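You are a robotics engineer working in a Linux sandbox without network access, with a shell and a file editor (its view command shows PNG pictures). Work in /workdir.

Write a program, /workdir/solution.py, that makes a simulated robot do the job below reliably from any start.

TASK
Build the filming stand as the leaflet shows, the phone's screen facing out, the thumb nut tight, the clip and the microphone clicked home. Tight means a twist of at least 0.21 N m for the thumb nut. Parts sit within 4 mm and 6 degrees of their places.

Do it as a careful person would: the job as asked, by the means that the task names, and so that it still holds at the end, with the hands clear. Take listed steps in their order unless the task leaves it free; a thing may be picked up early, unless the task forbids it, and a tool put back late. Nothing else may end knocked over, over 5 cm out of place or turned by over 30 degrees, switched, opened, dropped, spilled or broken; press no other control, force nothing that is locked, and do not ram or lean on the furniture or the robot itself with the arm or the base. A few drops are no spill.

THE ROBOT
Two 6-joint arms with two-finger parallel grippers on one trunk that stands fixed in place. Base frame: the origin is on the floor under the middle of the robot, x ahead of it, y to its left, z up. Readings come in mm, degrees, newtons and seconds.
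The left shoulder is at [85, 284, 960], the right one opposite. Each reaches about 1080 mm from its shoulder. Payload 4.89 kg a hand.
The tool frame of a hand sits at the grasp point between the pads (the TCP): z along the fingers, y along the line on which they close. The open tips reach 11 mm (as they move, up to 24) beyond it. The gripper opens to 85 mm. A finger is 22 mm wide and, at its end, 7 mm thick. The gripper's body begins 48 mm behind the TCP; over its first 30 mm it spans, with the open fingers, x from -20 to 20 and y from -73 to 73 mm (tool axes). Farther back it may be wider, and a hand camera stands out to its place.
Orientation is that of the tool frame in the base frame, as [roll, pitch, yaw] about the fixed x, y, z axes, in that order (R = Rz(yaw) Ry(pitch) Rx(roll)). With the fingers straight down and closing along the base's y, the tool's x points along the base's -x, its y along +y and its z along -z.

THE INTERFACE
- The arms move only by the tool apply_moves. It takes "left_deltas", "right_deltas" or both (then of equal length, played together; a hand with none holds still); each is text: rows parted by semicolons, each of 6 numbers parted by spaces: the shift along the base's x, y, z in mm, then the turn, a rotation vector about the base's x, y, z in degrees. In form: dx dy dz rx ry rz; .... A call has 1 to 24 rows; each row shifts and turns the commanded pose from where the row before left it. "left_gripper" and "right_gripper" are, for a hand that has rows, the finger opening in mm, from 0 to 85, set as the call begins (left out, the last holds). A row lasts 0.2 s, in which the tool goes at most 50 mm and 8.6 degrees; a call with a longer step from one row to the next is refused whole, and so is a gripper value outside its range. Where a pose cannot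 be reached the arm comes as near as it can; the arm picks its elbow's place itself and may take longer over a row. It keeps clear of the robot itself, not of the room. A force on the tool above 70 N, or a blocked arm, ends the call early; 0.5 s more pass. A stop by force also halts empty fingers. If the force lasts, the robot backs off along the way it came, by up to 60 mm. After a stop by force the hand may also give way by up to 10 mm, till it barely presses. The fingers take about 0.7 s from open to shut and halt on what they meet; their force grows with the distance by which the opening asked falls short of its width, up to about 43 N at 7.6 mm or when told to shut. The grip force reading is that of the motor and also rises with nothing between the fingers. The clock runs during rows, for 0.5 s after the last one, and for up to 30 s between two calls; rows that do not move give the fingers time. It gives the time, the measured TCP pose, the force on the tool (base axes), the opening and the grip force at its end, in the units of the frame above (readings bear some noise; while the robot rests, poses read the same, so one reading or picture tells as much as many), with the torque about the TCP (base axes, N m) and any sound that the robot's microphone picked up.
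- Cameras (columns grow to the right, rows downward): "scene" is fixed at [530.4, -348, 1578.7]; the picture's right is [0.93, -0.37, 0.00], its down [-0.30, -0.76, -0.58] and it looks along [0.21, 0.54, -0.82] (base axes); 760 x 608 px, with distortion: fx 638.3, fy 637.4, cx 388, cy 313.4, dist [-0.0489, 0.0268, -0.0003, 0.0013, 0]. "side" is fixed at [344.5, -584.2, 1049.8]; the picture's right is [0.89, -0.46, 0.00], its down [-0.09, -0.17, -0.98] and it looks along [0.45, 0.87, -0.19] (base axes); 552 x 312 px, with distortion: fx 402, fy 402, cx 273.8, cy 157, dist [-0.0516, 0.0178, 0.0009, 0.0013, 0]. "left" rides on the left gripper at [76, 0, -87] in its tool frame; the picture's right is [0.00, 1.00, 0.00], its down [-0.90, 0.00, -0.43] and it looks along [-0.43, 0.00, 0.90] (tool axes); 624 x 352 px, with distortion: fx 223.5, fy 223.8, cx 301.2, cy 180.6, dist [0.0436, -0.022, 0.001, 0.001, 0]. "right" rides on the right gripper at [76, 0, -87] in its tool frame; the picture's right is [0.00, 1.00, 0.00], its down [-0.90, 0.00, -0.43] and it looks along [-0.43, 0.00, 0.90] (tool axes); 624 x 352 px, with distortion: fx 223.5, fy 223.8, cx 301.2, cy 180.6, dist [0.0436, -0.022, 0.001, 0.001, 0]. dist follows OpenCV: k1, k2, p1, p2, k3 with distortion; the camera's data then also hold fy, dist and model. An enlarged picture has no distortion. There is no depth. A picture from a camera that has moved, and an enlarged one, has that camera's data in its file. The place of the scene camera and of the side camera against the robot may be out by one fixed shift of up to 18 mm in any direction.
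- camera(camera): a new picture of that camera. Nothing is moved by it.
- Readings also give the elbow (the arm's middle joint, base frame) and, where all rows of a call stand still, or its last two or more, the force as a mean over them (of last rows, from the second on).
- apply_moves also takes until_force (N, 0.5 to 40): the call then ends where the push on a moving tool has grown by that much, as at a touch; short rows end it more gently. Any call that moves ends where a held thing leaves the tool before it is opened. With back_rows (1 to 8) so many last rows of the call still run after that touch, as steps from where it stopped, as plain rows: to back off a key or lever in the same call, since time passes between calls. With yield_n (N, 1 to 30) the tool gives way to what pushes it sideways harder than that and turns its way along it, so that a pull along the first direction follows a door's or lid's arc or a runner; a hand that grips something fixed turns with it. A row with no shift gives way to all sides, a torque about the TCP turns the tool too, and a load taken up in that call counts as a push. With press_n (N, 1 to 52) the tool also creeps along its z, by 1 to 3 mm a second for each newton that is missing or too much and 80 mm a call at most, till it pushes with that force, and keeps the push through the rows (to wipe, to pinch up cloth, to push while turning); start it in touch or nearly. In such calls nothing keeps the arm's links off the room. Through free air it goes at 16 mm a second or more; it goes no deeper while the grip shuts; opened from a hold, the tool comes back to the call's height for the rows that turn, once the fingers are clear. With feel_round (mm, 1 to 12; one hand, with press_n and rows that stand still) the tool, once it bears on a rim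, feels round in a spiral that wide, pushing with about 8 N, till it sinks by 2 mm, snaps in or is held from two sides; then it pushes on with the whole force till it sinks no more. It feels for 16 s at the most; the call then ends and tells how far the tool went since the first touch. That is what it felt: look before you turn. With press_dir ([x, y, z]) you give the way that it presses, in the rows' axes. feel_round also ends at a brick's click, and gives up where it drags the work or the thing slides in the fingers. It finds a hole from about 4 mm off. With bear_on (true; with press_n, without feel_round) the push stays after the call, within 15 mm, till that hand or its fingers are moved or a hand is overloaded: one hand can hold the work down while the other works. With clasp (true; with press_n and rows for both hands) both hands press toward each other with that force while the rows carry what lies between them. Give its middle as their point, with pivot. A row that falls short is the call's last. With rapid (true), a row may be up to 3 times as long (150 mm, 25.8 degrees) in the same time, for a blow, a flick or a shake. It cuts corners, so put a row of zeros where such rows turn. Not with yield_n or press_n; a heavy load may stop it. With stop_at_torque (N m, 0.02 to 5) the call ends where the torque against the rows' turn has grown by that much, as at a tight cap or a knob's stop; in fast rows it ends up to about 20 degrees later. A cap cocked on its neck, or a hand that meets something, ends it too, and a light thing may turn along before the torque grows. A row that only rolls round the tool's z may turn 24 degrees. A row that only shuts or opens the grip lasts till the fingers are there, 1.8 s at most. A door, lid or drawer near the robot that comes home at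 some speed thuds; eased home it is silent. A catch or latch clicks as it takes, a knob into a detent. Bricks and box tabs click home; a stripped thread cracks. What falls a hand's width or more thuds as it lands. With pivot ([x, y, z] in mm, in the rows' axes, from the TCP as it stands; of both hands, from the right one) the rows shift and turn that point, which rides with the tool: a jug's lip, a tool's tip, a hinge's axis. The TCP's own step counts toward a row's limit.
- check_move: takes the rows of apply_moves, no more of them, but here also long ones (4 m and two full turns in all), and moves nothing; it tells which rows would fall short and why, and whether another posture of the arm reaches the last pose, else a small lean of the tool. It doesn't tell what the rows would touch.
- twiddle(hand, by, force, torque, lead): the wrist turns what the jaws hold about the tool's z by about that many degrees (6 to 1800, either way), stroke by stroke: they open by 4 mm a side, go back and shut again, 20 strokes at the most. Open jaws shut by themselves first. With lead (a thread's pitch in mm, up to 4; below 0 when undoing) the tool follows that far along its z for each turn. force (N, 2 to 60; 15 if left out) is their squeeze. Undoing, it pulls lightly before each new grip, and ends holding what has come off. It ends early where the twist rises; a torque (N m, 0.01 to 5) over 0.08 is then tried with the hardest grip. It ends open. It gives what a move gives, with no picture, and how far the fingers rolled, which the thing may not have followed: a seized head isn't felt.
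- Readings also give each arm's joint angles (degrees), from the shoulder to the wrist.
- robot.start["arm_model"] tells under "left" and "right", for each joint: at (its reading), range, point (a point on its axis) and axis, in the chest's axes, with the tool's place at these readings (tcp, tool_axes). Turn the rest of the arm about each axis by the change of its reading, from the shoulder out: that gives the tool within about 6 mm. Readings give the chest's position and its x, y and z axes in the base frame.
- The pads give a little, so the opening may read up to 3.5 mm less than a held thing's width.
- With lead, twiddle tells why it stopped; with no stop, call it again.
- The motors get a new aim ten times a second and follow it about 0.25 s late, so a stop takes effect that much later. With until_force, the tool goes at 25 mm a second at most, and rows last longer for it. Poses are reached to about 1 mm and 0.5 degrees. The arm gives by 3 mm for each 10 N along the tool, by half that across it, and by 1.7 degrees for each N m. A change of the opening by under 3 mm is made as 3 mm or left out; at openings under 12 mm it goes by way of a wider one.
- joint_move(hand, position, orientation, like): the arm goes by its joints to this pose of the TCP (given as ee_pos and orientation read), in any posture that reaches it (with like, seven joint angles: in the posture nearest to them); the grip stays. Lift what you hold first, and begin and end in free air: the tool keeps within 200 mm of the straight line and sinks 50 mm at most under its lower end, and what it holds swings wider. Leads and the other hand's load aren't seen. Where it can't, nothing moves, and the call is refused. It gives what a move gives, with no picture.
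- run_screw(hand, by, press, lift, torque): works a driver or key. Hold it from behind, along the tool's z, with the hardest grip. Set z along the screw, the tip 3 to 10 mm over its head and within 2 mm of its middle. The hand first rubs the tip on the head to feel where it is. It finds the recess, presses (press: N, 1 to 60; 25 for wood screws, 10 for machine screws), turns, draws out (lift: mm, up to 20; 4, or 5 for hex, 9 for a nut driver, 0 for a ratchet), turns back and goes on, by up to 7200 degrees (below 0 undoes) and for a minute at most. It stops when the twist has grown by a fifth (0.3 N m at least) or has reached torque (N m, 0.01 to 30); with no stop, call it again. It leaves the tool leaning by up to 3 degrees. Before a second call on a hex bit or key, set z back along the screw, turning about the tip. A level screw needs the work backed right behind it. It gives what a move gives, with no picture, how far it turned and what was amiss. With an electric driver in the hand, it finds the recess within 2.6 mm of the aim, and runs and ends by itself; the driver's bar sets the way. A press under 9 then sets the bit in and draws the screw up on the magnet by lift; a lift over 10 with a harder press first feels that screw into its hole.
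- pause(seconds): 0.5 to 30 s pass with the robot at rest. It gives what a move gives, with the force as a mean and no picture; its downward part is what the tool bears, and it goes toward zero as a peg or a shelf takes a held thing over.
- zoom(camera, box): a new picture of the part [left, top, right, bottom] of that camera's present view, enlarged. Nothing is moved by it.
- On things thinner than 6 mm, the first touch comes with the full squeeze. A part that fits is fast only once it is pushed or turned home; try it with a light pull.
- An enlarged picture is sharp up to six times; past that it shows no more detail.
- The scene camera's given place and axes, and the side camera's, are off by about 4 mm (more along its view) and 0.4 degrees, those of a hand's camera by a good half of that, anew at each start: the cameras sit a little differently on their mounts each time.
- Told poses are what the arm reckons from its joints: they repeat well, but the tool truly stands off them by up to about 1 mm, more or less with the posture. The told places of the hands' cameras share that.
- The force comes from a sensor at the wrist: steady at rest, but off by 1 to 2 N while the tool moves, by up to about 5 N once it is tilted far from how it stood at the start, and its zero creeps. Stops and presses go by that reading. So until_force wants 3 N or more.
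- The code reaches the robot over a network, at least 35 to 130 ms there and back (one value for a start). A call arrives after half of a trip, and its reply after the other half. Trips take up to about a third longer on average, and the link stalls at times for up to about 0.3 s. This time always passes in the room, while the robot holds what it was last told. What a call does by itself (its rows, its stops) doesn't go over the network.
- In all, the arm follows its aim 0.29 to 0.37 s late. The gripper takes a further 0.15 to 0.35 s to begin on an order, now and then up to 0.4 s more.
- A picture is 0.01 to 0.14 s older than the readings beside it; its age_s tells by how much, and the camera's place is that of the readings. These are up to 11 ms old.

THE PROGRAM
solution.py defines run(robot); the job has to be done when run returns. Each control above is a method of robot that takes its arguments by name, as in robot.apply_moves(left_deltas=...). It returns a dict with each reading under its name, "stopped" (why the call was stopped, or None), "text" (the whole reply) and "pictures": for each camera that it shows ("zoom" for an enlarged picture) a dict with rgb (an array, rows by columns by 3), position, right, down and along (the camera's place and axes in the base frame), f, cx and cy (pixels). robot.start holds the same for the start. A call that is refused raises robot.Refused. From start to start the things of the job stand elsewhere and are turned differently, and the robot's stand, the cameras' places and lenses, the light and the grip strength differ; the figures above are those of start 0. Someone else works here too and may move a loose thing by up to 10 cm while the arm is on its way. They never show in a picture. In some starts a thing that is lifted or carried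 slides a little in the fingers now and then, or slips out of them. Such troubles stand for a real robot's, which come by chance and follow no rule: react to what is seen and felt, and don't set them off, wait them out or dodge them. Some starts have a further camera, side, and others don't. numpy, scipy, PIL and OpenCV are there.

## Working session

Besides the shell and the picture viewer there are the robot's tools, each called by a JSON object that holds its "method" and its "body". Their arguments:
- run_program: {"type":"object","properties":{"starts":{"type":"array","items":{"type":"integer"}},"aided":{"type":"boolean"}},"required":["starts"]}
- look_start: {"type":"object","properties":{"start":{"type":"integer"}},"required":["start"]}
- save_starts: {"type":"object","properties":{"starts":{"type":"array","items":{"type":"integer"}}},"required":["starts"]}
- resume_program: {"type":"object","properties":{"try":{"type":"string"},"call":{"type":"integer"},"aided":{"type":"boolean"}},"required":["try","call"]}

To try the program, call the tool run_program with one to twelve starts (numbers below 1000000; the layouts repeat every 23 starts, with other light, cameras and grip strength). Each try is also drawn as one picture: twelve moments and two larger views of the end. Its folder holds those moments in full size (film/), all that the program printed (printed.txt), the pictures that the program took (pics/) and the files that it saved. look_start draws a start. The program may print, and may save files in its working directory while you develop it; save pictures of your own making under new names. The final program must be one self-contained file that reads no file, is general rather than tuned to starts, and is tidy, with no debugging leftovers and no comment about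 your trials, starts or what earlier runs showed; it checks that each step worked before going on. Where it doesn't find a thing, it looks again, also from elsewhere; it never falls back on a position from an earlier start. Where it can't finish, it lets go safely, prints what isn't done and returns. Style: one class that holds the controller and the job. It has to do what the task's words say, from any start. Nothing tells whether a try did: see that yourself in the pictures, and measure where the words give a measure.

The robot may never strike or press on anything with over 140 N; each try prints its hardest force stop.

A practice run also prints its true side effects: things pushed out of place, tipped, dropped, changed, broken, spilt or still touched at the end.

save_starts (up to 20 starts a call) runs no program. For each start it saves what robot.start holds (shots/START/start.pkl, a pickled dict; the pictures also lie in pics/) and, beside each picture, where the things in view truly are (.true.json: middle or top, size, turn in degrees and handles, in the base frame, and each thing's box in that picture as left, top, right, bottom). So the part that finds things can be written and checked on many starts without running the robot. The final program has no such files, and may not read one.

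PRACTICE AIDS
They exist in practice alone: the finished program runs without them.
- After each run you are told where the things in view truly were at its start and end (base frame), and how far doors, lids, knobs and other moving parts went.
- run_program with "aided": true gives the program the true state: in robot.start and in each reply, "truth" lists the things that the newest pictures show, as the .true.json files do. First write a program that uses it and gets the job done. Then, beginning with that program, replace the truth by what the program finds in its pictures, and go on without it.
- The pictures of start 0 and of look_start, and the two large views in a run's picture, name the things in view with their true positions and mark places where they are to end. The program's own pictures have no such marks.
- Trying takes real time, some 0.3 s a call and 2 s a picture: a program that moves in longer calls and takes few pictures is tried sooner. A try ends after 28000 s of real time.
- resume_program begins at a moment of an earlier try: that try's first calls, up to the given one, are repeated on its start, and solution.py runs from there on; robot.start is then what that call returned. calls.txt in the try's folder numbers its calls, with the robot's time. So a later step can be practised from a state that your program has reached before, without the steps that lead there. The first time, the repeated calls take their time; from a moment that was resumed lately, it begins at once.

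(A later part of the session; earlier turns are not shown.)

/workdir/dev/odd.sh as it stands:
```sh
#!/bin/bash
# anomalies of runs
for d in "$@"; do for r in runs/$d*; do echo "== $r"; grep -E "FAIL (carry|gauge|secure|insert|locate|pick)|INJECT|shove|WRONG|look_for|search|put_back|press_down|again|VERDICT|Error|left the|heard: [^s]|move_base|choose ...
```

```bash
cd /workdir && dev/odd.sh 030; for r in runs/030_*; do echo $r $(grep -c "heard: snap" $r/log.txt) $(grep -c "rose to the torque" $r/log.txt) $(cat $r/printed.txt | head -3); done
```

```text
== runs/030_start34
  34  762   60  choose_site -> [2] 
  34  762   60 move_base [824.4  84.6 739.9] 
  34  762   60  carry <base left #10 [824.4  84.6]>
  45  787   83   >> follow stopped in row 6 (left hand): the held thing left the tool
  49  794   94   look_for base [896.1  80.3 905.3]
  63  827  102    search2 sightings base 0.71 (array([866.7,  63.9, 739.8]), '') None
  68  840  111    search3 confirm base 0.73 (array([866.8,  63.7, 739.8]), '') None
  68  840  111  FAIL carry -> False 
  68  840  111  carry <base left #10 [824.4  84.6]>
 170 1029  274 carry <nut left #18 [795.7 312.5]>
== runs/030_start41
  34  834   58  choose_site -> [2] 
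  34  834   58 move_base [818.8  88.2 740.1] 
  34  834   58  carry <base left #12 [818.8  88.2]>
 124 1020  206 carry <nut right #22 [727.6 202.1]>
 153 1087  261 carry <cradle left #17 [783.4 -37.6]>
 181 1157  314 carry <light left #9 [691.5 128.7]>
 471 2012  938   look_for filter [ 789.3 -158.   745. ]
 485 2032  945    search46 sightings filter 0.67 (array([ 788.9, -157. ,  746.3]), '') None
 490 2041  955    search47 confirm filter 0.60 (array([ 787.5, -156.7,  745.5]), '') None
 490 2042  955   FAIL locate right -> False 
 490 2042  955   FAIL pick_up <filter right #26 seat> -> False 
 490 2042  955  FAIL carry -> False 
 593 2273 1128   >> follow stopped in row 17 (left hand): the held thing left the tool
 593 2273 1132   FAIL insert <foam left #28 seat> -> False 
== runs/030_start42
  53  759   92   >> follow stopped in row 6 (left hand): the held thing left the tool
  57  766  102   look_for bank [677.4 -32.  901.8]
  71  807  110    search2 sightings bank 0.61 (array([694.6, -33.3, 800.7]), '') None
  77  840  126    search3 confirm bank 0.64 (array([694.8, -32.7, 799.7]), '') None
  77  840  126  FAIL carry -> False 
  77  864  126  carry <bank left #120 [718. 120.]>
 169 1055  282 carry <nut left #24 [909.9 234.9]>
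 199 1123  332 carry <clip right #20 [735.1  11.7]>
 599 2272 1156   >> follow stopped in row 13 (left hand): the held thing left the tool
 599 2272 1160   FAIL insert <foam left #27 seat> -> False 
== runs/030_start43
  34  921   60  choose_site -> [2] 
  34  921   60 move_base [792.7  24.6 739.7] 
  34  921   60  carry <base left #12 [792.7  24.6]>
 125 1116  236 carry <nut left #22 [915.2 209.7]>
 380 1918  829   >> follow heard: thud | stopped in row 20 (left hand): the held thing left the tool
 384 1926  850   look_for battery [ 869.1  232.1 1008.9]
 397 1949  854    search38 sightings battery 0.81 (array([882.9, 263.4, 795.1]), '') None
 402 1963  865    search39 confirm battery 0.76 (array([882.8, 263.6, 740.1]), '') None
 402 1963  865  FAIL carry -> False 
== runs/030_start45
  35  866   62  choose_site -> [2] 
  35  866   62 move_base [856.9  78.7 739.8] 
  35  866   62  carry <base left #12 [856.9  78.7]>
 124 1062  237 carry <cradle right #10 [916.5 -64.3]>
 153 1119  284 carry <light left #10 [810.8 375.1]>
 176 1188  321 carry <mic left #10 [956.2 361.2]>
 543 2184 1086   fit53 foam lrs sup 0.12/263 [-0.5 -0.4  0.   0.   0.   2.8]  
 545 2186 1086   look_for foam [663.8 553.  740.1]
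 559 2198 1092    search54 sightings foam 0.68 (array([704.5, 469.7, 740. ]), '') None
 564 2211 1103    search55 confirm foam 0.63 (array([705.8, 470.8, 739.7]), '') None
 564 2211 1103   FAIL locate left -> False 
 564 2211 1103   FAIL pick_up <foam left #29 seat> -> False 
 564 2211 1103  FAIL carry -> False 
 577 2246 1132   >> follow stopped in row 3 (left hand): the held thing left the tool
 581 2253 1139    put_back <foam left #22 seat>
 591 2283 1162  FAIL carry -> False 
== runs/030_start46
  34  629   58  choose_site -> [2] 
  34  629   58 move_base [760.   80.7 740. ] 
  34  629   58  carry <base left #12 [760.   80.7]>
 122  872  212 carry <nut left #21 [907.7 202.7]>
 149  917  256   fit13 bar lrs sup 0.36/1770 [ 10.9 -11.3  -0.    0.1  -0.   -0. ] RIVAL 
 151  920  256   look_for bar [786.4 222.  740. ]
 165 1196  265    search14 sightings bar 0.65 (array([802.2, 219.7, 740.2]), '') None
 170 1241  300    search15 confirm bar 0.62 (array([802.4, 219.7, 740.2]), '') None
 170 1241  300   FAIL locate left -> False 
 170 1241  300   FAIL pick_up <bar left #25 seat> -> False 
 170 1241  300  FAIL carry -> False 
 425 1990  881   look_for filter [ 840.3 -152.4  744.9]
 439 2007  890    search45 sightings filter 0.70 (array([ 840.3, -151.6,  745.2]), '') None
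 444 2016  898    search46 confirm filter 0.74 (array([ 840.1, -151.6,  745.7]), '') None
 444 2016  898   FAIL locate right -> False 
 444 2016  898   FAIL pick_up <filter right #28 seat> -> False 
 444 2016  898  FAIL carry -> False 
 547 2270 1071   >> follow stopped in row 17 (right hand): the held thing left the tool
 547 2270 1076   FAIL insert <foam right #22 seat> -> False 
== runs/030_start47
  35  729   65  choose_site -> [2] 
  35  729   65 move_base [805.8 104.7 740.4] 
  35  729   65  carry <base left #13 [805.8 104.7]>
 135  950  238 carry <nut left #29 [907.7 196.7]>
 419 1710  838   look_for filter [ 794.9 -126.9  744.2]
 433 1730  849    search42 sightings filter 0.63 (array([ 794.9, -126.2,  745.6]), '') None
 438 1744  861    search43 confirm filter 0.64 (array([ 794. , -126.5,  745.7]), '') None
 438 1744  861   FAIL locate left -> False 
 438 1744  861   FAIL pick_up <filter left #24 seat> -> False 
 438 1744  861  FAIL carry -> False 
 551 2026 1047   FAIL insert <foam left #20 seat> -> False 
== runs/030_start48
 418 1695  878   >> grip stopped in row 4 (right hand): the held thing left the tool
== runs/030_start49
  34  759   60  choose_site -> [2] 
  34  759   60 move_base [826.9  53.5 740.2] 
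  34  759   60  carry <base left #12 [826.9  53.5]>
 124  984  232 carry <nut right #20 [727.3 103.8]>
 152 1061  289 carry <cradle right #40 [ 750.1 -222.9]>
 177 1145  335 carry <battery left #127 [740.5 359.4]>
 579 2276 1154   >> follow stopped in row 13 (left hand): the held thing left the tool
 579 2276 1156   FAIL insert <foam left #20 seat> -> False 
== runs/030_start50
  34  836   60  choose_site -> [2] 
  34  836   60 move_base [784.3 112.3 740. ] 
  34  837   60  carry <base left #12 [784.3 112.3]>
 119 1024  233 carry <nut right #28 [749.  -94.6]>
 147 1095  289 carry <light left #58 [759.6 481.7]>
 518 2173 1091   >> follow stopped in row 11 (left hand): the held thing left the tool
 518 2173 1094   FAIL insert <foam left #25 seat> -> False 
== runs/030_start51
  34  704   61  choose_site -> [2] 
  34  704   61 move_base [828.1  92.  740.1] 
  34  705   61  carry <base left #12 [828.1  92. ]>
 124  935  216 carry <nut left #23 [926.  334.8]>
 148  977  257 carry <cradle right #8 [700.8 142.7]>
 169 1034  299 carry <battery right #25 [ 891.9 -198.2]>
 557 2163 1095   >> follow stopped in row 17 (left hand): the held thing left the tool
 557 2163 1099   FAIL insert <foam left #23 seat> -> False 
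== runs/030_start52
 107  893  184 carry <clip right #70 [ 897.9 -204.2]>
 149  975  255   >> follow stopped in row 19 (left hand): the held thing left the tool
 153  980  272   look_for bar [874.5  84.9 991.6]
 167 1207  278    search12 sightings bar 0.51 (array([982.7,  97.4, 772.1]), '') None
 172 1244  312    search13 confirm bar 0.51 (array([984. ,  95.3, 770.4]), '') None
 172 1244  312  FAIL carry -> False 
 172 1259  312  carry <bar left #3 [852.3 239. ]>
 197 1319  365  carry <bar left #12 [769.6 294.7]>
 228 1378  417  carry <bar left #21 [818.9 247.5]>
 339 1774  745   fit29 cradle lrs sup 0.26/1957 [ 0.5 -3.8  0.   0.  -0.  -9.7] RIVAL 
 341 1778  745   look_for cradle [1010.4 -111.   740.1]
 355 1927  754    search30 sightings cradle 0.67 (array([1008.8, -111.3,  740. ]), '') None
 359 1968  788    search31 confirm cradle 0.56 (array([1008.7, -110.9,  739.9]), '') None
 359 1968  788   FAIL locate right -> False 
 359 1968  788   FAIL pick_up <cradle right #49 seat> -> False 
 359 1968  788  FAIL carry -> False 
 658 2605 1273   >> follow stopped in row 12 (right hand): the held thing left the tool
 658 2605 1276   FAIL insert <foam right #24 seat> -> False 
 672 2626 1293   press_down <foam right #24 seat>
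runs/030_start34 2 1 mounted 12 calls 555 real 2157 cpu 282
runs/030_start41 2 1 mounted 12 calls 602 real 2290 cpu 319
runs/030_start42 2 1 mounted 12 calls 610 real 2292 cpu 308
runs/030_start43 2 1 mounted 12 calls 563 real 2351 cpu 359
runs/030_start45 2 1 mounted 12 calls 629 real 2358 cpu 344
runs/030_start46 2 1 mounted 12 calls 557 real 2289 cpu 388
runs/030_start47 2 1 mounted 12 calls 562 real 2049 cpu 278
runs/030_start48 2 1 mounted 12 calls 439 real 1767 cpu 229
runs/030_start49 2 1 mounted 12 calls 590 real 2298 cpu 316
runs/030_start50 2 1 mounted 12 calls 527 real 2193 cpu 307
runs/030_start51 2 1 mounted 12 calls 569 real 2187 cpu 287
runs/030_start52 2 1 mounted 12 calls 683 real 2655 cpu 478
```

View /workdir/runs/030_start52/film.png

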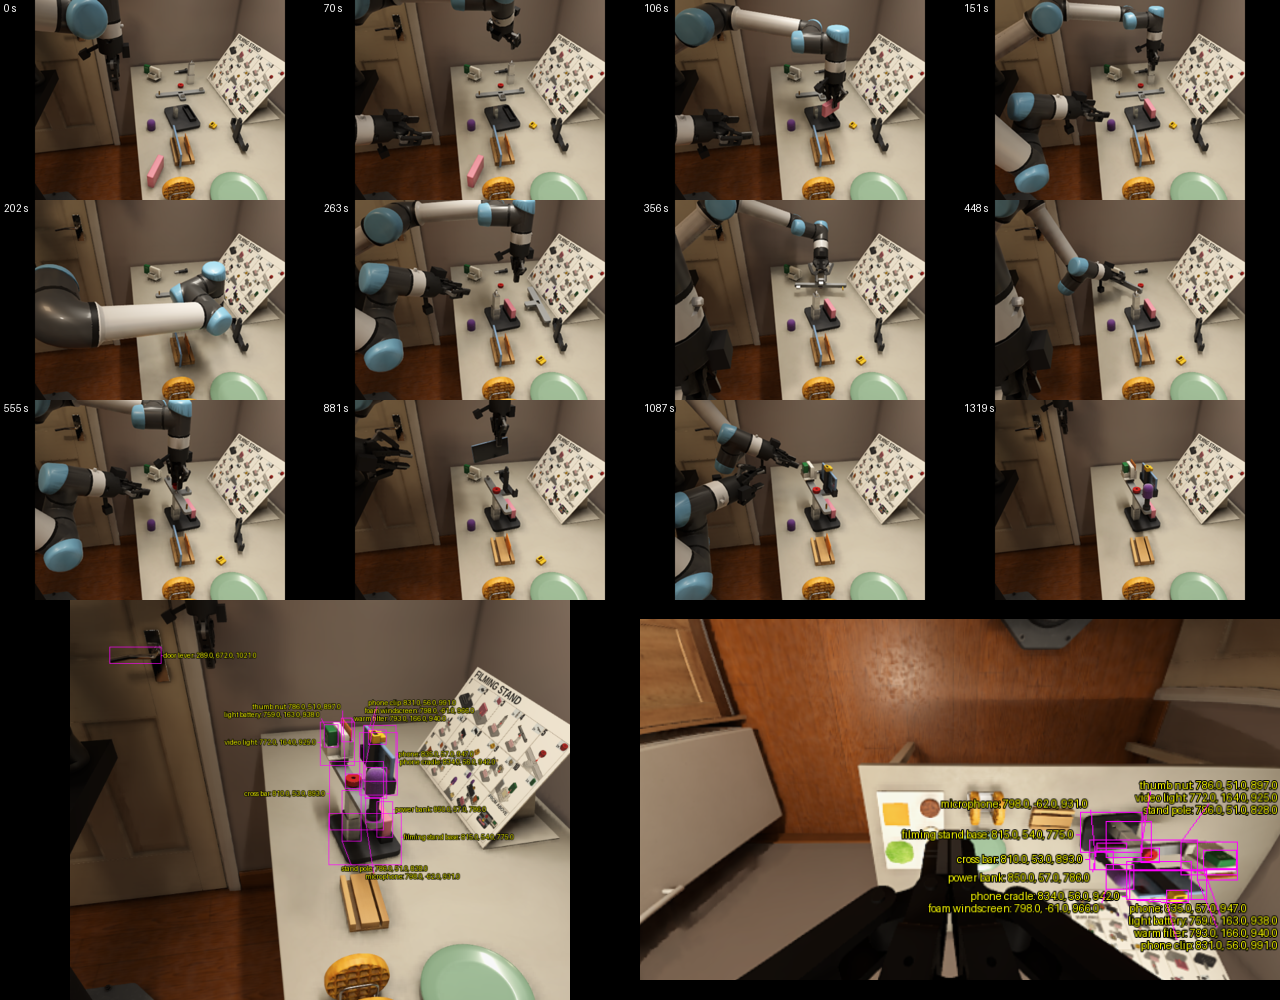

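```bash
cd /workdir && cp -r src /tmp/src_ctx10 && cat src/a_head.py src/b_shape.py src/c_parts.py
```

```text
"""Builds the filming stand of the leaflet with a two-armed robot.

Parts are found by fitting edge models to camera pictures. Every grasp and path is
planned against a model of the room, and every step is measured before the next one.
Units are millimetres, degrees and newtons; poses are 4x4 matrices.
"""
from itertools import islice, product
from types import SimpleNamespace

import cv2
import numpy as np
from scipy.ndimage import binary_opening
from scipy.spatial import ConvexHull
from scipy.spatial.transform import Rotation


# ---------------------------------------------------------------- rigid motions

def turn(axis, degrees):
    """Pose (or stack of poses) that turns about the x, y or z axis."""
    i, j = {'x': (1, 2), 'y': (2, 0), 'z': (0, 1)}[axis]
    c, s = np.cos(np.radians(degrees)), np.sin(np.radians(degrees))
    pose = np.tile(np.eye(4), np.shape(degrees) + (1, 1))
    pose[..., i, i], pose[..., i, j], pose[..., j, i], pose[..., j, j] = c, -s, s, c
    return pose


def shift(x=0.0, y=0.0, z=0.0):
    origin = np.stack(np.broadcast_arrays(x, y, z), -1)
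    return frame(np.eye(3), origin)


def frame(rotation, origin):
    pose = np.tile(np.eye(4), np.shape(origin)[:-1] + (1, 1))
    pose[..., :3, :3], pose[..., :3, 3] = rotation, origin
    return pose


def inverse(pose):
    back = pose[..., :3, :3].swapaxes(-1, -2)
    return frame(back, -(back @ pose[..., :3, 3:])[..., 0])


def place(pose, points):
    """Points moved by a pose, or by each of a stack of poses."""
    origin = pose[:3, 3] if pose.ndim == 2 else pose[..., None, :3, 3]
    return np.asarray(points, float) @ pose[..., :3, :3].swapaxes(-1, -2) + origin


def from_twist(twist):
    """Pose (or stack of poses) from a shift and a rotation vector."""
    return frame(Rotation.from_rotvec(twist[..., 3:], degrees=True).as_matrix(), twist[..., :3])


def to_twist(pose):
    return np.r_[pose[:3, 3], Rotation.from_matrix(pose[:3, :3]).as_rotvec(degrees=True)]


def rigid(pose):
    """A pose rid of rounding errors."""
    return from_twist(to_twist(pose))


def pose_step(start, end):
    """Shift and turn, along and about the robot's axes, from one pose to another."""
    return to_twist(frame(end[:3, :3] @ start[:3, :3].T, end[:3, 3] - start[:3, 3]))


def apply_step(pose, step):
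    return frame(from_twist(step)[:3, :3] @ pose[:3, :3], pose[:3, 3] + step[:3])


def heading(pose):
    return np.degrees(np.arctan2(pose[..., 1, 0], pose[..., 0, 0]))


def lean(pose):
    """Angle between a pose's z axis and the vertical."""
    return np.degrees(np.arccos(np.clip(pose[..., 2, 2], -1, 1)))


def unit(vectors):
    return vectors / (np.linalg.norm(vectors, axis=-1, keepdims=True) + 1e-12)


# ---------------------------------------------------------------- solid models

def outline(width, depth, z, radius=0.0, steps=4):
    """Corner points of a level rectangle with rounded corners."""
    angles = np.linspace(0, np.pi / 2, steps + 1)
    x = width / 2 - radius + radius * np.cos(angles)
    y = depth / 2 - radius + radius * np.sin(angles)
    return np.vstack([np.c_[a * x, b * y, 0 * x + z] for a, b in product((-1, 1), repeat=2)])


def block(width, depth, low, high, x=0.0, y=0.0, radius=0.0, chamfer=0.0):
    """Upright prism, optionally with rounded corners and a chamfered top."""
    rings = [outline(width, depth, z, radius) for z in (low, high - chamfer)]
    rings.append(outline(width - 2 * chamfer, depth - 2 * chamfer, high, max(radius - chamfer, 0)))
    return np.vstack(rings) + [x, y, 0]


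def pillow(width, depth, low, high, radius, y=0.0):
    """Box with all its edges rounded."""
    rings = []
    for angle in np.linspace(0, np.pi / 2, 5):
        inset, rise = radius * (1 - np.cos(angle)), radius * (1 - np.sin(angle))
        rings += [outline(width - 2 * inset, depth - 2 * inset, z, radius - inset)
                  for z in (low + rise, high - rise)]
    return np.vstack(rings) + [0, y, 0]


def lathe(*profile, x=0.0):
    """Solid of revolution through (diameter, height) pairs."""
    return np.vstack([outline(d, d, z, d / 2, steps=8) for d, z in profile]) + [x, 0, 0]


def convex(points):
    """Face planes and edges (two ends, two face normals) of the hull of some points."""
    hull = ConvexHull(np.unique(np.round(points, 6), axis=0))
    edges = []
    for face, neighbours in enumerate(hull.neighbors):
        for corner, other in enumerate(neighbours):
            normals = hull.equations[[face, other], :3]
            if other > face and normals[0] @ normals[1] < 0.9999:
                edges.append([*hull.points[np.delete(hull.simplices[face], corner)], *normals])
    return SimpleNamespace(planes=np.unique(np.round(hull.equations, 4), axis=0),
                           edges=np.array(edges), corners=hull.points[hull.vertices])


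def depth_inside(solid, points):
    return -(points @ solid.planes[:, :3].T + solid.planes[:, 3]).max(1)


def contains(bodies, points):
    inside = np.zeros(len(points), bool)
    for solid, hole in bodies:
        inside |= (depth_inside(solid, points) > 0) & (hole is None or depth_inside(hole, points) < 0)
    return inside


def edge_samples(solid, spacing):
    """Rows of (point, tangent, one normal, the other normal, length) along all edges."""
    rows = []
    for start, end, one, other in solid.edges:
        length = np.linalg.norm(end - start)
        count = int(np.ceil(length / spacing))
        rows += [[*start + (end - start) * (i + 0.5) / count, *(end - start) / length,
                  *one, *other, length / count] for i in range(count)]
    return np.array(rows)


def model(*pieces, spacing=2.0):
    """Edge model of a union of convex pieces; a pair of pieces is a solid and its hole."""
    bodies = [(convex(p[0]), convex(p[1])) if isinstance(p, tuple) else (convex(p), None)
              for p in pieces]
    rows = np.vstack([edge_samples(s, spacing) for body in bodies for s in body if s is not None])
    point, tangent, one, other = (rows[:, i:i + 3] for i in (0, 3, 6, 9))
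    sharp = (one * other).sum(1) < np.cos(np.radians(24))
    # An edge is real unless the material around it is solid, empty or one flat face.
    middle, across = unit(one + other), unit(one - other)
    ring = np.array([contains(bodies, point + 0.2 * (np.cos(a) * middle + np.sin(a) * across))
                     for a in np.radians(np.arange(3, 360, 15))])
    filled = ring.sum(0)
    real = (filled > 0) & (filled < len(ring)) & (~sharp | (2 * filled != len(ring)))
    corners = np.vstack([solid.corners for solid, _ in bodies])
    return SimpleNamespace(
        bodies=bodies, point=point[real], tangent=tangent[real], one=one[real], other=other[real],
        sharp=sharp[real], weight=rows[real, 12] / spacing, corners=corners, templates={},
        middle=(corners.min(0) + corners.max(0)) / 2, half=np.ptp(corners, axis=0) / 2,
        boxes=np.array([rounded_box(solid.corners) for solid, _ in bodies]))


def rounded_box(corners):
    """Middle, half sizes and radius of the upright edges of the box around some points."""
    middle, half = (corners.min(0) + corners.max(0)) / 2, np.ptp(corners, axis=0) / 2
    gap = half[:2].sum() - np.abs(corners - middle)[:, :2].sum(1).max()
    return np.r_[middle, half, min(gap / (2 - np.sqrt(2)), *half[:2])]


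def crossing(solid, points, rays, grow):
    """Distances along the rays at which they enter and leave a convex solid."""
    gap = points @ solid.planes[:, :3].T + solid.planes[:, 3] - grow
    rate = rays @ solid.planes[:, :3].T + 1e-9
    distance = -gap / rate
    return (np.where(rate < 0, distance, 0).max(1).clip(0), np.where(rate > 0, distance, 1e9).min(1))


def hidden(shape, points, eye, grow=-0.05):
    """Which points the shape hides from the eye, all given in the shape's frame."""
    rays = unit(eye - points)
    near = np.linalg.norm(np.cross(shape.middle - points, rays), axis=1) < np.linalg.norm(shape.half) + 1
    points, rays, blocked = points[near], rays[near], np.zeros(len(points), bool)
    for solid, hole in shape.bodies if near.any() else ():
        enter, leave = crossing(solid, points, rays, grow)
        through = leave > enter
        if hole is not None:
            first, last = crossing(hole, points, rays, 0.02)
            through &= (enter < first) | (leave > last)
        blocked[near] |= through
    return blocked


def visible(shape, eye):
    """Indices of the edge samples that show from the eye, given in the shape's frame."""
    rays = eye - shape.point
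    rim = (rays * shape.one).sum(1) * (rays * shape.other).sum(1) < 0
    index = np.flatnonzero(shape.sharp | rim)
    return index[~hidden(shape, shape.point[index], eye)]


def box_gaps(boxes, points):
    """Signed distance of each point from the nearest of some rounded boxes."""
    if len(points) * len(boxes) > 20000:
        return np.concatenate([box_gaps(boxes, half) for half in np.array_split(points, 2)])
    beyond = np.abs(points[:, None] - boxes[:, :3]) - boxes[:, 3:6]
    x, y, z = beyond[..., 0] + boxes[:, 6], beyond[..., 1] + boxes[:, 6], beyond[..., 2]
    side = np.hypot(x.clip(0), y.clip(0)) + np.maximum(x, y).clip(None, 0) - boxes[:, 6]
    return (np.hypot(side.clip(0), z.clip(0)) + np.maximum(side, z).clip(None, 0)).min(1)


def clearance(centres, radii, things, far=30.0):
    """Least gap, up to far, between each set of balls and a list of (shape, pose)."""
    gaps, radii = np.full(centres.shape[:-1], far), np.broadcast_to(radii, centres.shape[:-1])
    flat = centres.reshape(-1, 3)
    low, high = flat.min(0, initial=1e6) - radii.max(initial=0), flat.max(0, initial=-1e6) + radii.max(initial=0)
    for shape, pose in things:
        middle, half = place(pose, shape.middle), np.abs(pose[:3, :3]) @ shape.half + far
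        if (middle + half > low).all() and (middle - half < high).all():
            local = place(inverse(pose), flat).reshape(centres.shape)
            beyond = np.abs(local - shape.middle) - shape.half
            near = np.maximum(np.maximum(beyond[..., 0], beyond[..., 1]), beyond[..., 2]) < radii + far
            gaps[near] = np.minimum(gaps[near], box_gaps(shape.boxes, local[near]) - radii[near])
    return gaps.min(-1)


def obstacle(boxes):
    """A shape that is only to be kept clear of, from rows of rounded boxes."""
    low, high = (boxes[:, :3] - boxes[:, 3:6]).min(0), (boxes[:, :3] + boxes[:, 3:6]).max(0)
    return SimpleNamespace(boxes=boxes, middle=(low + high) / 2, half=(high - low) / 2)


def spread_out(points, count):
    """Indices of some points that cover them all evenly."""
    chosen, distance = [], np.full(len(points), np.inf)
    for _ in range(count):
        chosen.append(distance.argmax())
        distance = np.minimum(distance, np.linalg.norm(points - points[chosen[-1]], axis=1))
    return np.array(chosen)

# ---------------------------------------------------------------- the parts
# Each part stands on z = 0 the way it is mounted, its length along x and its front toward -y.

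def wall(x, y, z, bevel=None):
    """Box between pairs of limits; bevel = (axis, end, width, height) cuts a lead-in at its top."""
    corners = np.array(list(product(x, y, z)), float)
    if bevel is None:
        return corners
    axis, end, width, height = bevel
    limits = (x, y)[axis]
    cut = (corners[:, axis] == limits[end]) & (corners[:, 2] == z[1])
    lower, inner = corners[cut] - [0, 0, height], corners[cut].copy()
    inner[:, axis] += width * np.sign(limits[1 - end] - limits[end])
    return np.vstack([corners[~cut], lower, inner])


def both_ends(*pieces):
    return [piece * [side, 1, 1] for piece in pieces for side in (1, -1)]


SHAPES = {
    'base': model(
        block(160, 125, 2.1, 16, radius=18),
        (block(99.3, 29.4, 16, 33.5, y=-36, radius=3), block(94.1, 24.1, 16, 33.5, y=-36)),
        block(21.7, 14.7, 16, 70.9, y=30, chamfer=1.3), spacing=3),
    'bank': model(pillow(91.85, 21.7, 0, 60, 4)),
    'pole': model(
        block(39.7, 31.7, 0, 57, radius=4.4), block(31.9, 24, 57, 119.9, radius=3),
        block(23.7, 11.8, 119.9, 131.4, chamfer=1.35), lathe((7.85, 131.4), (7.85, 141.4), (6, 144))),
    'bar': model(
        (block(265.6, 29.7, 0, 11.9, y=24.6, radius=9), block(24.8, 12.3, 0, 11.9, y=24.6)),
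        np.vstack([block(32, 21, 0, 11.9, y=-28.8, radius=8), block(32, 2, 0, 11.9, y=8.75)]),
        block(20, 8.7, 11.9, 28, y=-23.4, chamfer=1.0),
        block(19.5, 10, 11.9, 28, x=114, y=24.6, chamfer=1.0),
        lathe((6, 11.9), (6, 31), (3.5, 34), x=-114) + [0, 24.6, 0], spacing=2.5),
    'nut': model((lathe((31.7, 5.3), (31.7, 17)), lathe((9.3, 5.3), (9.3, 17))),
                 lathe((26, 0), (26, 5.3)), spacing=1.5),
    'cradle': model(
        block(40, 28, 0, 17.5, radius=4), block(156, 16.8, 17.5, 23.4), block(31.5, 7.7, 17.5, 94.5, y=9.5),
        block(17.8, 7, 94.5, 108.2, y=9.5, chamfer=1),
        *both_ends(wall((74.3, 78), (-8.4, 8.4), (23.4, 47.5), (0, 0, 2, 3)),
                   wall((64.7, 74.3), (-8.4, -4.65), (23.4, 47.5), (1, 1, 2, 3)),
                   wall((64.7, 74.3), (4.65, 8.4), (23.4, 47.5), (1, 0, 2, 3)))),
    'phone': model(pillow(147, 7.4, 0, 70.7, 3)),
    'clip': model(
        (block(27.8, 15.9, 0, 15.6, y=5.5, radius=3), block(18.9, 8.4, 0, 15.6, y=5.5)),
        pillow(27.8, 11.6, 0, 11.6, 1.8, y=-7.65), spacing=1.5),
    'light': model(
        block(50, 44, 0, 18, y=-0.7, radius=4), block(76, 55, 18, 21.1),
        np.vstack([block(71.7, 18.4, 21.1, 67.6, y=-8.55), block(66, 12.6, 67.6, 73.3, y=-8.55)]),
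        (block(46.2, 27, 21.1, 43.6, y=14.1), block(39.1, 21.1, 21.1, 43.6, y=14.1)),
        *both_ends(wall((32.75, 38), (-27.5, -17.75), (21.1, 57.7), (0, 0, 3.3, 6)),
                   wall((26.85, 32.75), (-27.5, -22.4), (21.1, 57.7), (1, 1, 3.3, 6)))),
    'battery': model(pillow(38, 19.6, 0, 55.7, 3)),
    'filter': model(pillow(64.2, 2.7, 0, 61.85, 0.7)),
    'mic': model(lathe((27.7, 0), (27.7, 11.7)), lathe((18, 11.7), (18, 57.7)),
                 lathe((17.1, 57.7), (17.1, 79.9), (12.2, 83.7))),
    'foam': model(lathe((36, 0), (36, 29), (35.2, 33.5), (33, 38), (29.2, 41.8), (24, 44.7), (17, 46.3), (8, 47))),
    'rest': model(
        wall((-60, 60), (-35, 35), (0, 6)), wall((-60, 60), (-35, -25), (6, 22)),
        wall((-60, 60), (-15, 17), (6, 22)), wall((-60, 60), (22, 35), (6, 22)), spacing=3),
    'leaflet': model(wall((-210, 210), (0, 2), (0, 299)), spacing=8),
    'table': model(wall((-670, 670), (-355, 355), (-1, 0)), spacing=10),
}
```

```bash
cd /workdir && cat src/d_fit.py src/e_arm.py
```

```text
# ---------------------------------------------------------------- fitting models to pictures

def make_view(source, picture, camera, centres, radii, things):
    """A picture with its camera's pose, the things known then and the depth of the robot in it.

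    The picture is smoothed and kept in hundredths of a grey level.
    """
    tone = cv2.GaussianBlur(picture['rgb'] * np.uint16(100), (7, 7), 0.8)
    view = SimpleNamespace(
        source=source, tone=tone, camera=camera, f=picture['f'], centre=np.array([picture['cx'], picture['cy']]),
        size=np.array(tone.shape[1::-1]), cover=np.full(tone.shape[:2], 60000, np.uint16), things=things, maps={},
        white=None)
    rays, angles = centres - camera[:3, 3], np.radians(np.arange(0, 360, 30))[:, None]
    across = unit(np.cross(rays, camera[:3, 1] + 0.01))[:, None]
    rims = np.cos(angles) * across + np.sin(angles) * np.cross(unit(rays)[:, None], across)
    pixels, depths = project(view, centres[:, None] + (1.05 * radii[:, None, None] + 2) * rims)
    for i in np.argsort(-depths.mean(1)):
        if np.linalg.norm(rays[i]) > radii[i] and depths[i].max() > 20:
            cv2.fillConvexPoly(view.cover, contour(pixels[i]), float(depths[i].mean()))
    return view


def contour(pixels):
    return cv2.convexHull(pixels.clip(-3e4, 3e4).round().astype(np.int32))


def project(view, points):
    """Pixels and depths of points given in the robot's frame."""
    local = place(inverse(view.camera), points)
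    depth = np.maximum(local[..., 2], 1.0)
    return view.centre + view.f * local[..., :2] / depth[..., None], depth


def picture_spots(lens, local):
    """Where points in a camera's frame lie in its plain picture, as fractions of the picture's size."""
    flat = local[..., :2] / local[..., 2:].clip(1)
    square = (flat ** 2).sum(-1, keepdims=True).clip(None, 2.5)
    pixels = flat * (1 + square * (lens['dist'][0] + square * lens['dist'][1])) * lens['f'] + (lens['cx'], lens['cy'])
    return pixels / lens['rgb'].shape[1::-1]


def sample(image, pixels):
    """Values of an image at the nearest pixels."""
    return image[(pixels[..., 1] + 0.5).clip(0, image.shape[0] - 1).astype(int),
                 (pixels[..., 0] + 0.5).clip(0, image.shape[1] - 1).astype(int)]


def tone_at(view, pixels):
    return sample(view.tone, pixels) / np.float32(100)


def unblocked(points, eye, things):
    """Which points none of the named things hides from the eye."""
    seen = np.ones(len(points), bool)
    for name, pose in things.items():
        back = inverse(pose)
        seen[seen] = ~hidden(SHAPES[name], place(back, points[seen]), place(back, eye), -0.3)
    return seen


def without(things, *names):
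    return {name: pose for name, pose in things.items() if name not in names}


def in_sight(view, points):
    """Which points lie in the picture and aren't hidden by the robot."""
    pixels, depth = project(view, points)
    return ((pixels > 3) & (pixels < view.size - 4)).all(-1) & (depth < sample(view.cover, pixels))


def edge_candidates(item, pose, view, reach):
    """The picture's edges within reach (mm) of each visible sample of a guess's edges."""
    shape, eye = item.shape, view.camera[:3, 3]
    index = visible(shape, place(inverse(pose), eye))
    points = place(pose, shape.point[index])
    pixels, depth = project(view, points)
    along = project(view, points + shape.tangent[index] @ pose[:3, :3].T)[0] - pixels
    keep = in_sight(view, points) & (np.linalg.norm(along, axis=1) > 0.25 * view.f / depth)
    keep[keep] = unblocked(points[keep], eye, without(view.things, item.name))
    if keep.sum() < 5:
        return None
    index, pixels, along, scale = index[keep], pixels[keep], unit(along[keep]), view.f / depth[keep]
    normal = along[:, ::-1] * [1, -1]
    half = int(np.clip(reach * np.median(scale), 3, 45)) + 2
    steps = np.arange(-half, half + 1)
    profile = 0
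    for aside in (-2, 0, 2):
        line = ((pixels + aside * along)[:, None] + steps[:, None] * normal[:, None]).astype(np.float32)
        profile += cv2.remap(view.tone, line[..., 0], line[..., 1], cv2.INTER_CUBIC,
                             borderMode=cv2.BORDER_REPLICATE) / np.float32(300)
    slope = np.sqrt(((profile[:, 2:] - profile[:, :-2]) ** 2).mean(2)) / 2
    before, here, after = slope[:, :-2], slope[:, 1:-1], slope[:, 2:]
    contrast = here / (profile[:, 2:-2].mean(2) + 25)
    peaks = np.where((here > before) & (here >= after), contrast, 0)
    offset = steps[2:-2] + 0.5 * (before - after) / np.minimum(before - 2 * here + after, -1e-9)
    best = np.argsort(-peaks, axis=1)[:, :6]
    peaks, offset = np.take_along_axis(peaks, best, 1), np.take_along_axis(offset, best, 1)
    floor = 0.008 + 2.0 * np.percentile(contrast, 25)
    strength = peaks ** 3 / (peaks ** 3 + floor ** 3) * (peaks / peaks[:, :1].clip(1e-6)) ** 0.3
    return SimpleNamespace(view=view, points=shape.point[index], length=shape.weight[index], normal=normal,
                           scale=scale, strength=strength,
                           found=(pixels * normal).sum(1)[:, None] + offset.clip(-half, half))


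def edge_pull(match, in_camera, blur):
    """Per sample: gap to its edge (mm), its weight and the way (camera frame) that closes it."""
    view, local = match.view, place(in_camera, match.points)
    flat = local[:, :2] / local[:, 2:]
    gaps = (match.found - ((view.centre + view.f * flat) * match.normal).sum(1)[:, None])
    gaps /= match.scale[:, None]
    likely = match.strength * np.exp(-0.5 * (gaps / np.maximum(blur, 0.7 / match.scale[:, None])) ** 2)
    total = likely.sum(1)
    share = match.length / max(match.length.sum(), 40) * total / (total + 0.25)
    return SimpleNamespace(gap=(likely * gaps).sum(1) / (total + 1e-9), local=local, support=likely.max(1),
                           way=np.c_[match.normal, -(match.normal * flat).sum(1)],
                           weight=share / (0.04 ** 2 + (0.08 / match.scale) ** 2))


def level_frame(name, pose):
    """The frame at a part's middle whose z axis is upright and whose y axis goes the way of the part's."""
    return shift(*place(pose, SHAPES[name].middle)) @ turn('z', np.degrees(np.arctan2(-pose[0, 1], pose[1, 1])))


def guess(name, pose, spread, views, pivot=None, shape=None):
    """A pose to be refined in some views.

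    spread: how far it may be off, as shifts along and turns about the axes of the frame
    pivot (by default the part's level frame).
    """
    pivot = level_frame(name, pose) if pivot is None else pivot
    return SimpleNamespace(name=name, shape=shape or SHAPES[name], first=rigid(pose), pose=pose, spread=spread,
                           views=views, pivot=rigid(pivot), support=0.0, seen=0.0)


def fit(guesses, mounts=None, reach=2.5):
    """Moves the guesses till their models' edges lie on those in their views.

    mounts tells for each camera how far its pose may be off; the errors found are returned.
    Each guess gets its pose, its change, the doubt that remains, the number of edge samples
    in sight and the share of them that the pictures support.
    """
    sources = sorted({view.source for item in guesses for view in item.views})
    spreads = [item.spread for item in guesses] + [(mounts or {}).get(s, [1e-4] * 6) for s in sources]
    prior = np.concatenate(spreads, dtype=float) ** -2
    state, normal = np.zeros((len(spreads), 6)), np.diag(prior)
    errors = {source: np.eye(4) for source in sources}

    def in_camera(item, view):
        return inverse(view.camera @ errors[view.source]) @ item.pose

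    for span in (reach, min(reach, 1.2)):
        matches = [(i, edge_candidates(item, view.camera @ in_camera(item, view), view, span + 0.5))
                   for i, item in enumerate(guesses) for view in item.views]
        for blur in np.geomspace(span / 2, 0.2, 9):
            normal, pull, tally = np.diag(prior), -prior * state.ravel(), np.zeros((len(guesses), 2))
            for i, match in matches:
                if match is None:
                    continue
                item, view = guesses[i], match.view
                edge = edge_pull(match, in_camera(item, view), blur)
                to_pivot = inverse(item.pivot) @ view.camera @ errors[view.source]
                way = edge.way @ to_pivot[:3, :3].T
                slope = np.c_[way, np.radians(np.cross(place(to_pivot, edge.local) - state[i, :3], way)),
                              -edge.way, -np.radians(np.cross(edge.local, edge.way))]
                columns = np.r_[6 * i + np.arange(6), 6 * (len(guesses) + sources.index(view.source)) + np.arange(6)]
                normal[np.ix_(columns, columns)] += slope.T @ (slope * edge.weight[:, None])
                pull[columns] += slope.T @ (edge.weight * edge.gap)
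                tally[i] += edge.support @ match.length, match.length.sum()
            state += np.linalg.solve(normal, pull).reshape(-1, 6)
            errors = dict(zip(sources, map(from_twist, state[len(guesses):])))
            for item, change, (supported, seen) in zip(guesses, state, tally):
                item.pose = item.pivot @ from_twist(change) @ inverse(item.pivot) @ item.first
                item.change, item.support, item.seen = change, supported / max(seen, 1), seen
    for item, doubt in zip(guesses, np.sqrt(np.diag(np.linalg.inv(normal))).reshape(-1, 6)):
        item.doubt = doubt
    return errors


def stitch(tiles):
    """One picture from overlapping enlargements of the four quarters of a view."""
    f = np.mean([tile['f'] for tile in tiles])
    spans = np.array([[-tile['cx'], -tile['cy'], tile['rgb'].shape[1] - tile['cx'] - 1,
                       tile['rgb'].shape[0] - tile['cy'] - 1] for tile in tiles])
    spans *= np.array([f / tile['f'] for tile in tiles])[:, None]
    low = np.sort(spans[:, :2], axis=0)[1]
    size = tuple((np.sort(spans[:, 2:], axis=0)[-2] - low).astype(int))
    total, weights = np.zeros((*size[::-1], 3), np.float32), np.zeros((*size[::-1], 1), np.float32)
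    for tile, span in zip(tiles, spans):
        warp = np.c_[np.eye(2) * f / tile['f'], span[:2] - low]
        ramp = np.outer(*(np.bartlett(n) + 1e-3 for n in tile['rgb'].shape[:2])).astype(np.float32) ** 4
        weight = cv2.warpAffine(ramp, warp, size)[..., None] + 1e-30
        total += weight * cv2.warpAffine(tile['rgb'], warp, size, flags=cv2.INTER_CUBIC,
                                         borderMode=cv2.BORDER_REPLICATE)
        weights += weight
    total /= weights
    return dict(rgb=cv2.convertScaleAbs(total), f=f, cx=-low[0], cy=-low[1])


# ---------------------------------------------------------------- the arms
# The right arm is described; the left one is its mirror image.

HANDS = ('left', 'right')
OTHER = {'left': 'right', 'right': 'left'}
SIDE = {'left': np.diag([1.0, -1, 1, 1]), 'right': np.eye(4)}
ARM_FOOT = np.array([60.0, -420, 960])
JOINT_RANGE = np.array([[-150, -60, 10, -55, 22, -168], [150, 100, 157, 262, 158, 168]])
FLANGE = frame([[-1, 0, 0], [0, 0, 1], [0, 1, 0]], (0, 0, 0))
DOWN = turn('y', 180)
HAND_CAMERA = shift(76, 0, -87) @ turn('y', -25.5) @ turn('z', 90)


def link_frames(joints):
    """Frames of the right arm's upper arm, forearm, two wrist links and tool."""
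    q = np.moveaxis(np.asarray(joints, float), -1, 0)
    upper = shift(*ARM_FOOT) @ turn('z', q[0]) @ turn('y', q[1])
    fore = upper @ shift(z=425) @ turn('y', q[2])
    wrist = fore @ shift(0, 134, 392) @ turn('y', -q[3])
    neck = wrist @ shift(100) @ turn('x', -q[4]) @ FLANGE
    return upper, fore, wrist, neck, neck @ turn('z', q[5]) @ shift(z=242)


def tool_pose(hand, joints):
    return SIDE[hand] @ link_frames(joints)[-1] @ SIDE[hand]


def joints_for(hand, poses):
    """Joint angles of the elbow-up posture; NaN where a pose is out of the arm's range."""
    poses = SIDE[hand] @ poses @ SIDE[hand]
    wrist = poses[..., :3, 3] - 242 * poses[..., :3, 2] - ARM_FOOT
    radius = np.hypot(wrist[..., 0], wrist[..., 1])
    pan = np.degrees(np.arctan2(wrist[..., 1], wrist[..., 0]) - np.arcsin(134 / radius.clip(135)))
    local = turn('z', -pan) @ poses
    yaw = np.degrees(np.arccos(local[..., 1, 2].clip(-1, 1)))
    pitch = np.degrees(np.arctan2(-local[..., 0, 2], -local[..., 2, 2]))
    roll = heading(inverse(turn('y', pitch) @ turn('x', -yaw) @ FLANGE) @ local)
    out = np.sqrt((radius ** 2 - 134 ** 2).clip(0)) - 100 * np.cos(np.radians(pitch))
    up = wrist[..., 2] + 100 * np.sin(np.radians(pitch))
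    bend = np.arccos(((out ** 2 + up ** 2 - 425 ** 2 - 392 ** 2) / (2 * 425 * 392)).clip(-1, 1))
    lift = np.degrees(np.arctan2(out, up) - np.arctan2(392 * np.sin(bend), 425 + 392 * np.cos(bend)))
    joints = np.stack([pan, lift, np.degrees(bend), lift + np.degrees(bend) - pitch, yaw, roll], -1)
    valid = ((joints > JOINT_RANGE[0]) & (joints < JOINT_RANGE[1])).all(-1) & (radius > 200)
    return np.where(valid[..., None], joints, np.nan)


def beads(start, end, radius, count):
    """Rows of (x, y, z, radius): balls along a line."""
    return np.c_[np.linspace(start, end, count), np.full(count, radius)]


LINK_BALLS = (
    np.vstack([beads((0, 0, 0), (0, 160, 0), 66, 3), beads((0, 138, 70), (0, 138, 360), 52, 6),
               beads((0, 160, 425), (0, -5, 425), 66, 4)]),
    np.vstack([beads((0, 7, 70), (0, 7, 340), 46, 6), beads((0, -24, 392), (0, 70, 392), 45, 4)]),
    beads((-28, 0, 0), (50, 0, 0), 45, 3),
    beads((0, 0, -26), (0, 0, 130), 42, 7))


def tip_reach(width):
    """How far the fingertips reach beyond the tool's origin at an opening."""
    return 24.2 - 57.3 + np.sqrt(57.3 ** 2 - (width / 2 - 5.5) ** 2)


def hand_balls(width):
    """Balls that fill the fingers, their links and the camera, in the tool's frame."""
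    y, tip = width / 2, tip_reach(width)
    knuckle = (55 + 7 * width / 85, -63 - 24 * width / 85)
    finger = [beads((-7.6, y + 3.5, tip - 3.5), (7.6, y + 3.5, tip - 3.5), 3.5, 4),
              beads((-6, y + 10, tip - 10), (6, y + 10, tip - 10), 4, 3)]
    for x in (-1, 1):
        finger += [beads((7.6 * x, y + 3.5, tip - 11), (7.6 * x, y + 3.5, tip - 34), 3.5, 4),
                   beads((4 * x, y + 7.5, tip - 19), (4 * x, y + 7.5, tip - 31), 7, 2),
                   beads((6 * x, y + 15, tip - 46), (6 * x, y + 25, tip - 50), 8, 2),
                   beads((4 * x, y + 27, tip - 60), (4 * x, *knuckle), 9, 3),
                   beads((12 * x, y + 7.7, tip - 44), (12 * x, 13, -77), 7.5, 5)]
    finger = np.vstack(finger)
    return np.vstack([finger, finger * [1, -1, 1, 1], beads((0, -24, -76), (0, 24, -76), 21, 2),
                      beads((0, -10, -64), (0, 10, -64), 17, 2), beads((14, -13, -57), (14, 13, -57), 7, 3),
                      beads((-42, -7, -95), (-42, 7, -95), 20, 2),
                      [[52, 0, -110, 12], [80, 0, -96, 24]]])


def arm_balls(hand, joints, tool_balls):
    """Centres (per posture) and radii of the balls of a whole arm, the tool's coming last."""
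    groups = (*LINK_BALLS, tool_balls * [1, SIDE[hand][1, 1], 1, 1])
    centres = [place(link, balls[:, :3]) for link, balls in zip(link_frames(joints), groups)]
    return np.concatenate(centres, -2) * np.diag(SIDE[hand])[:3], np.vstack(groups)[:, 3]
```

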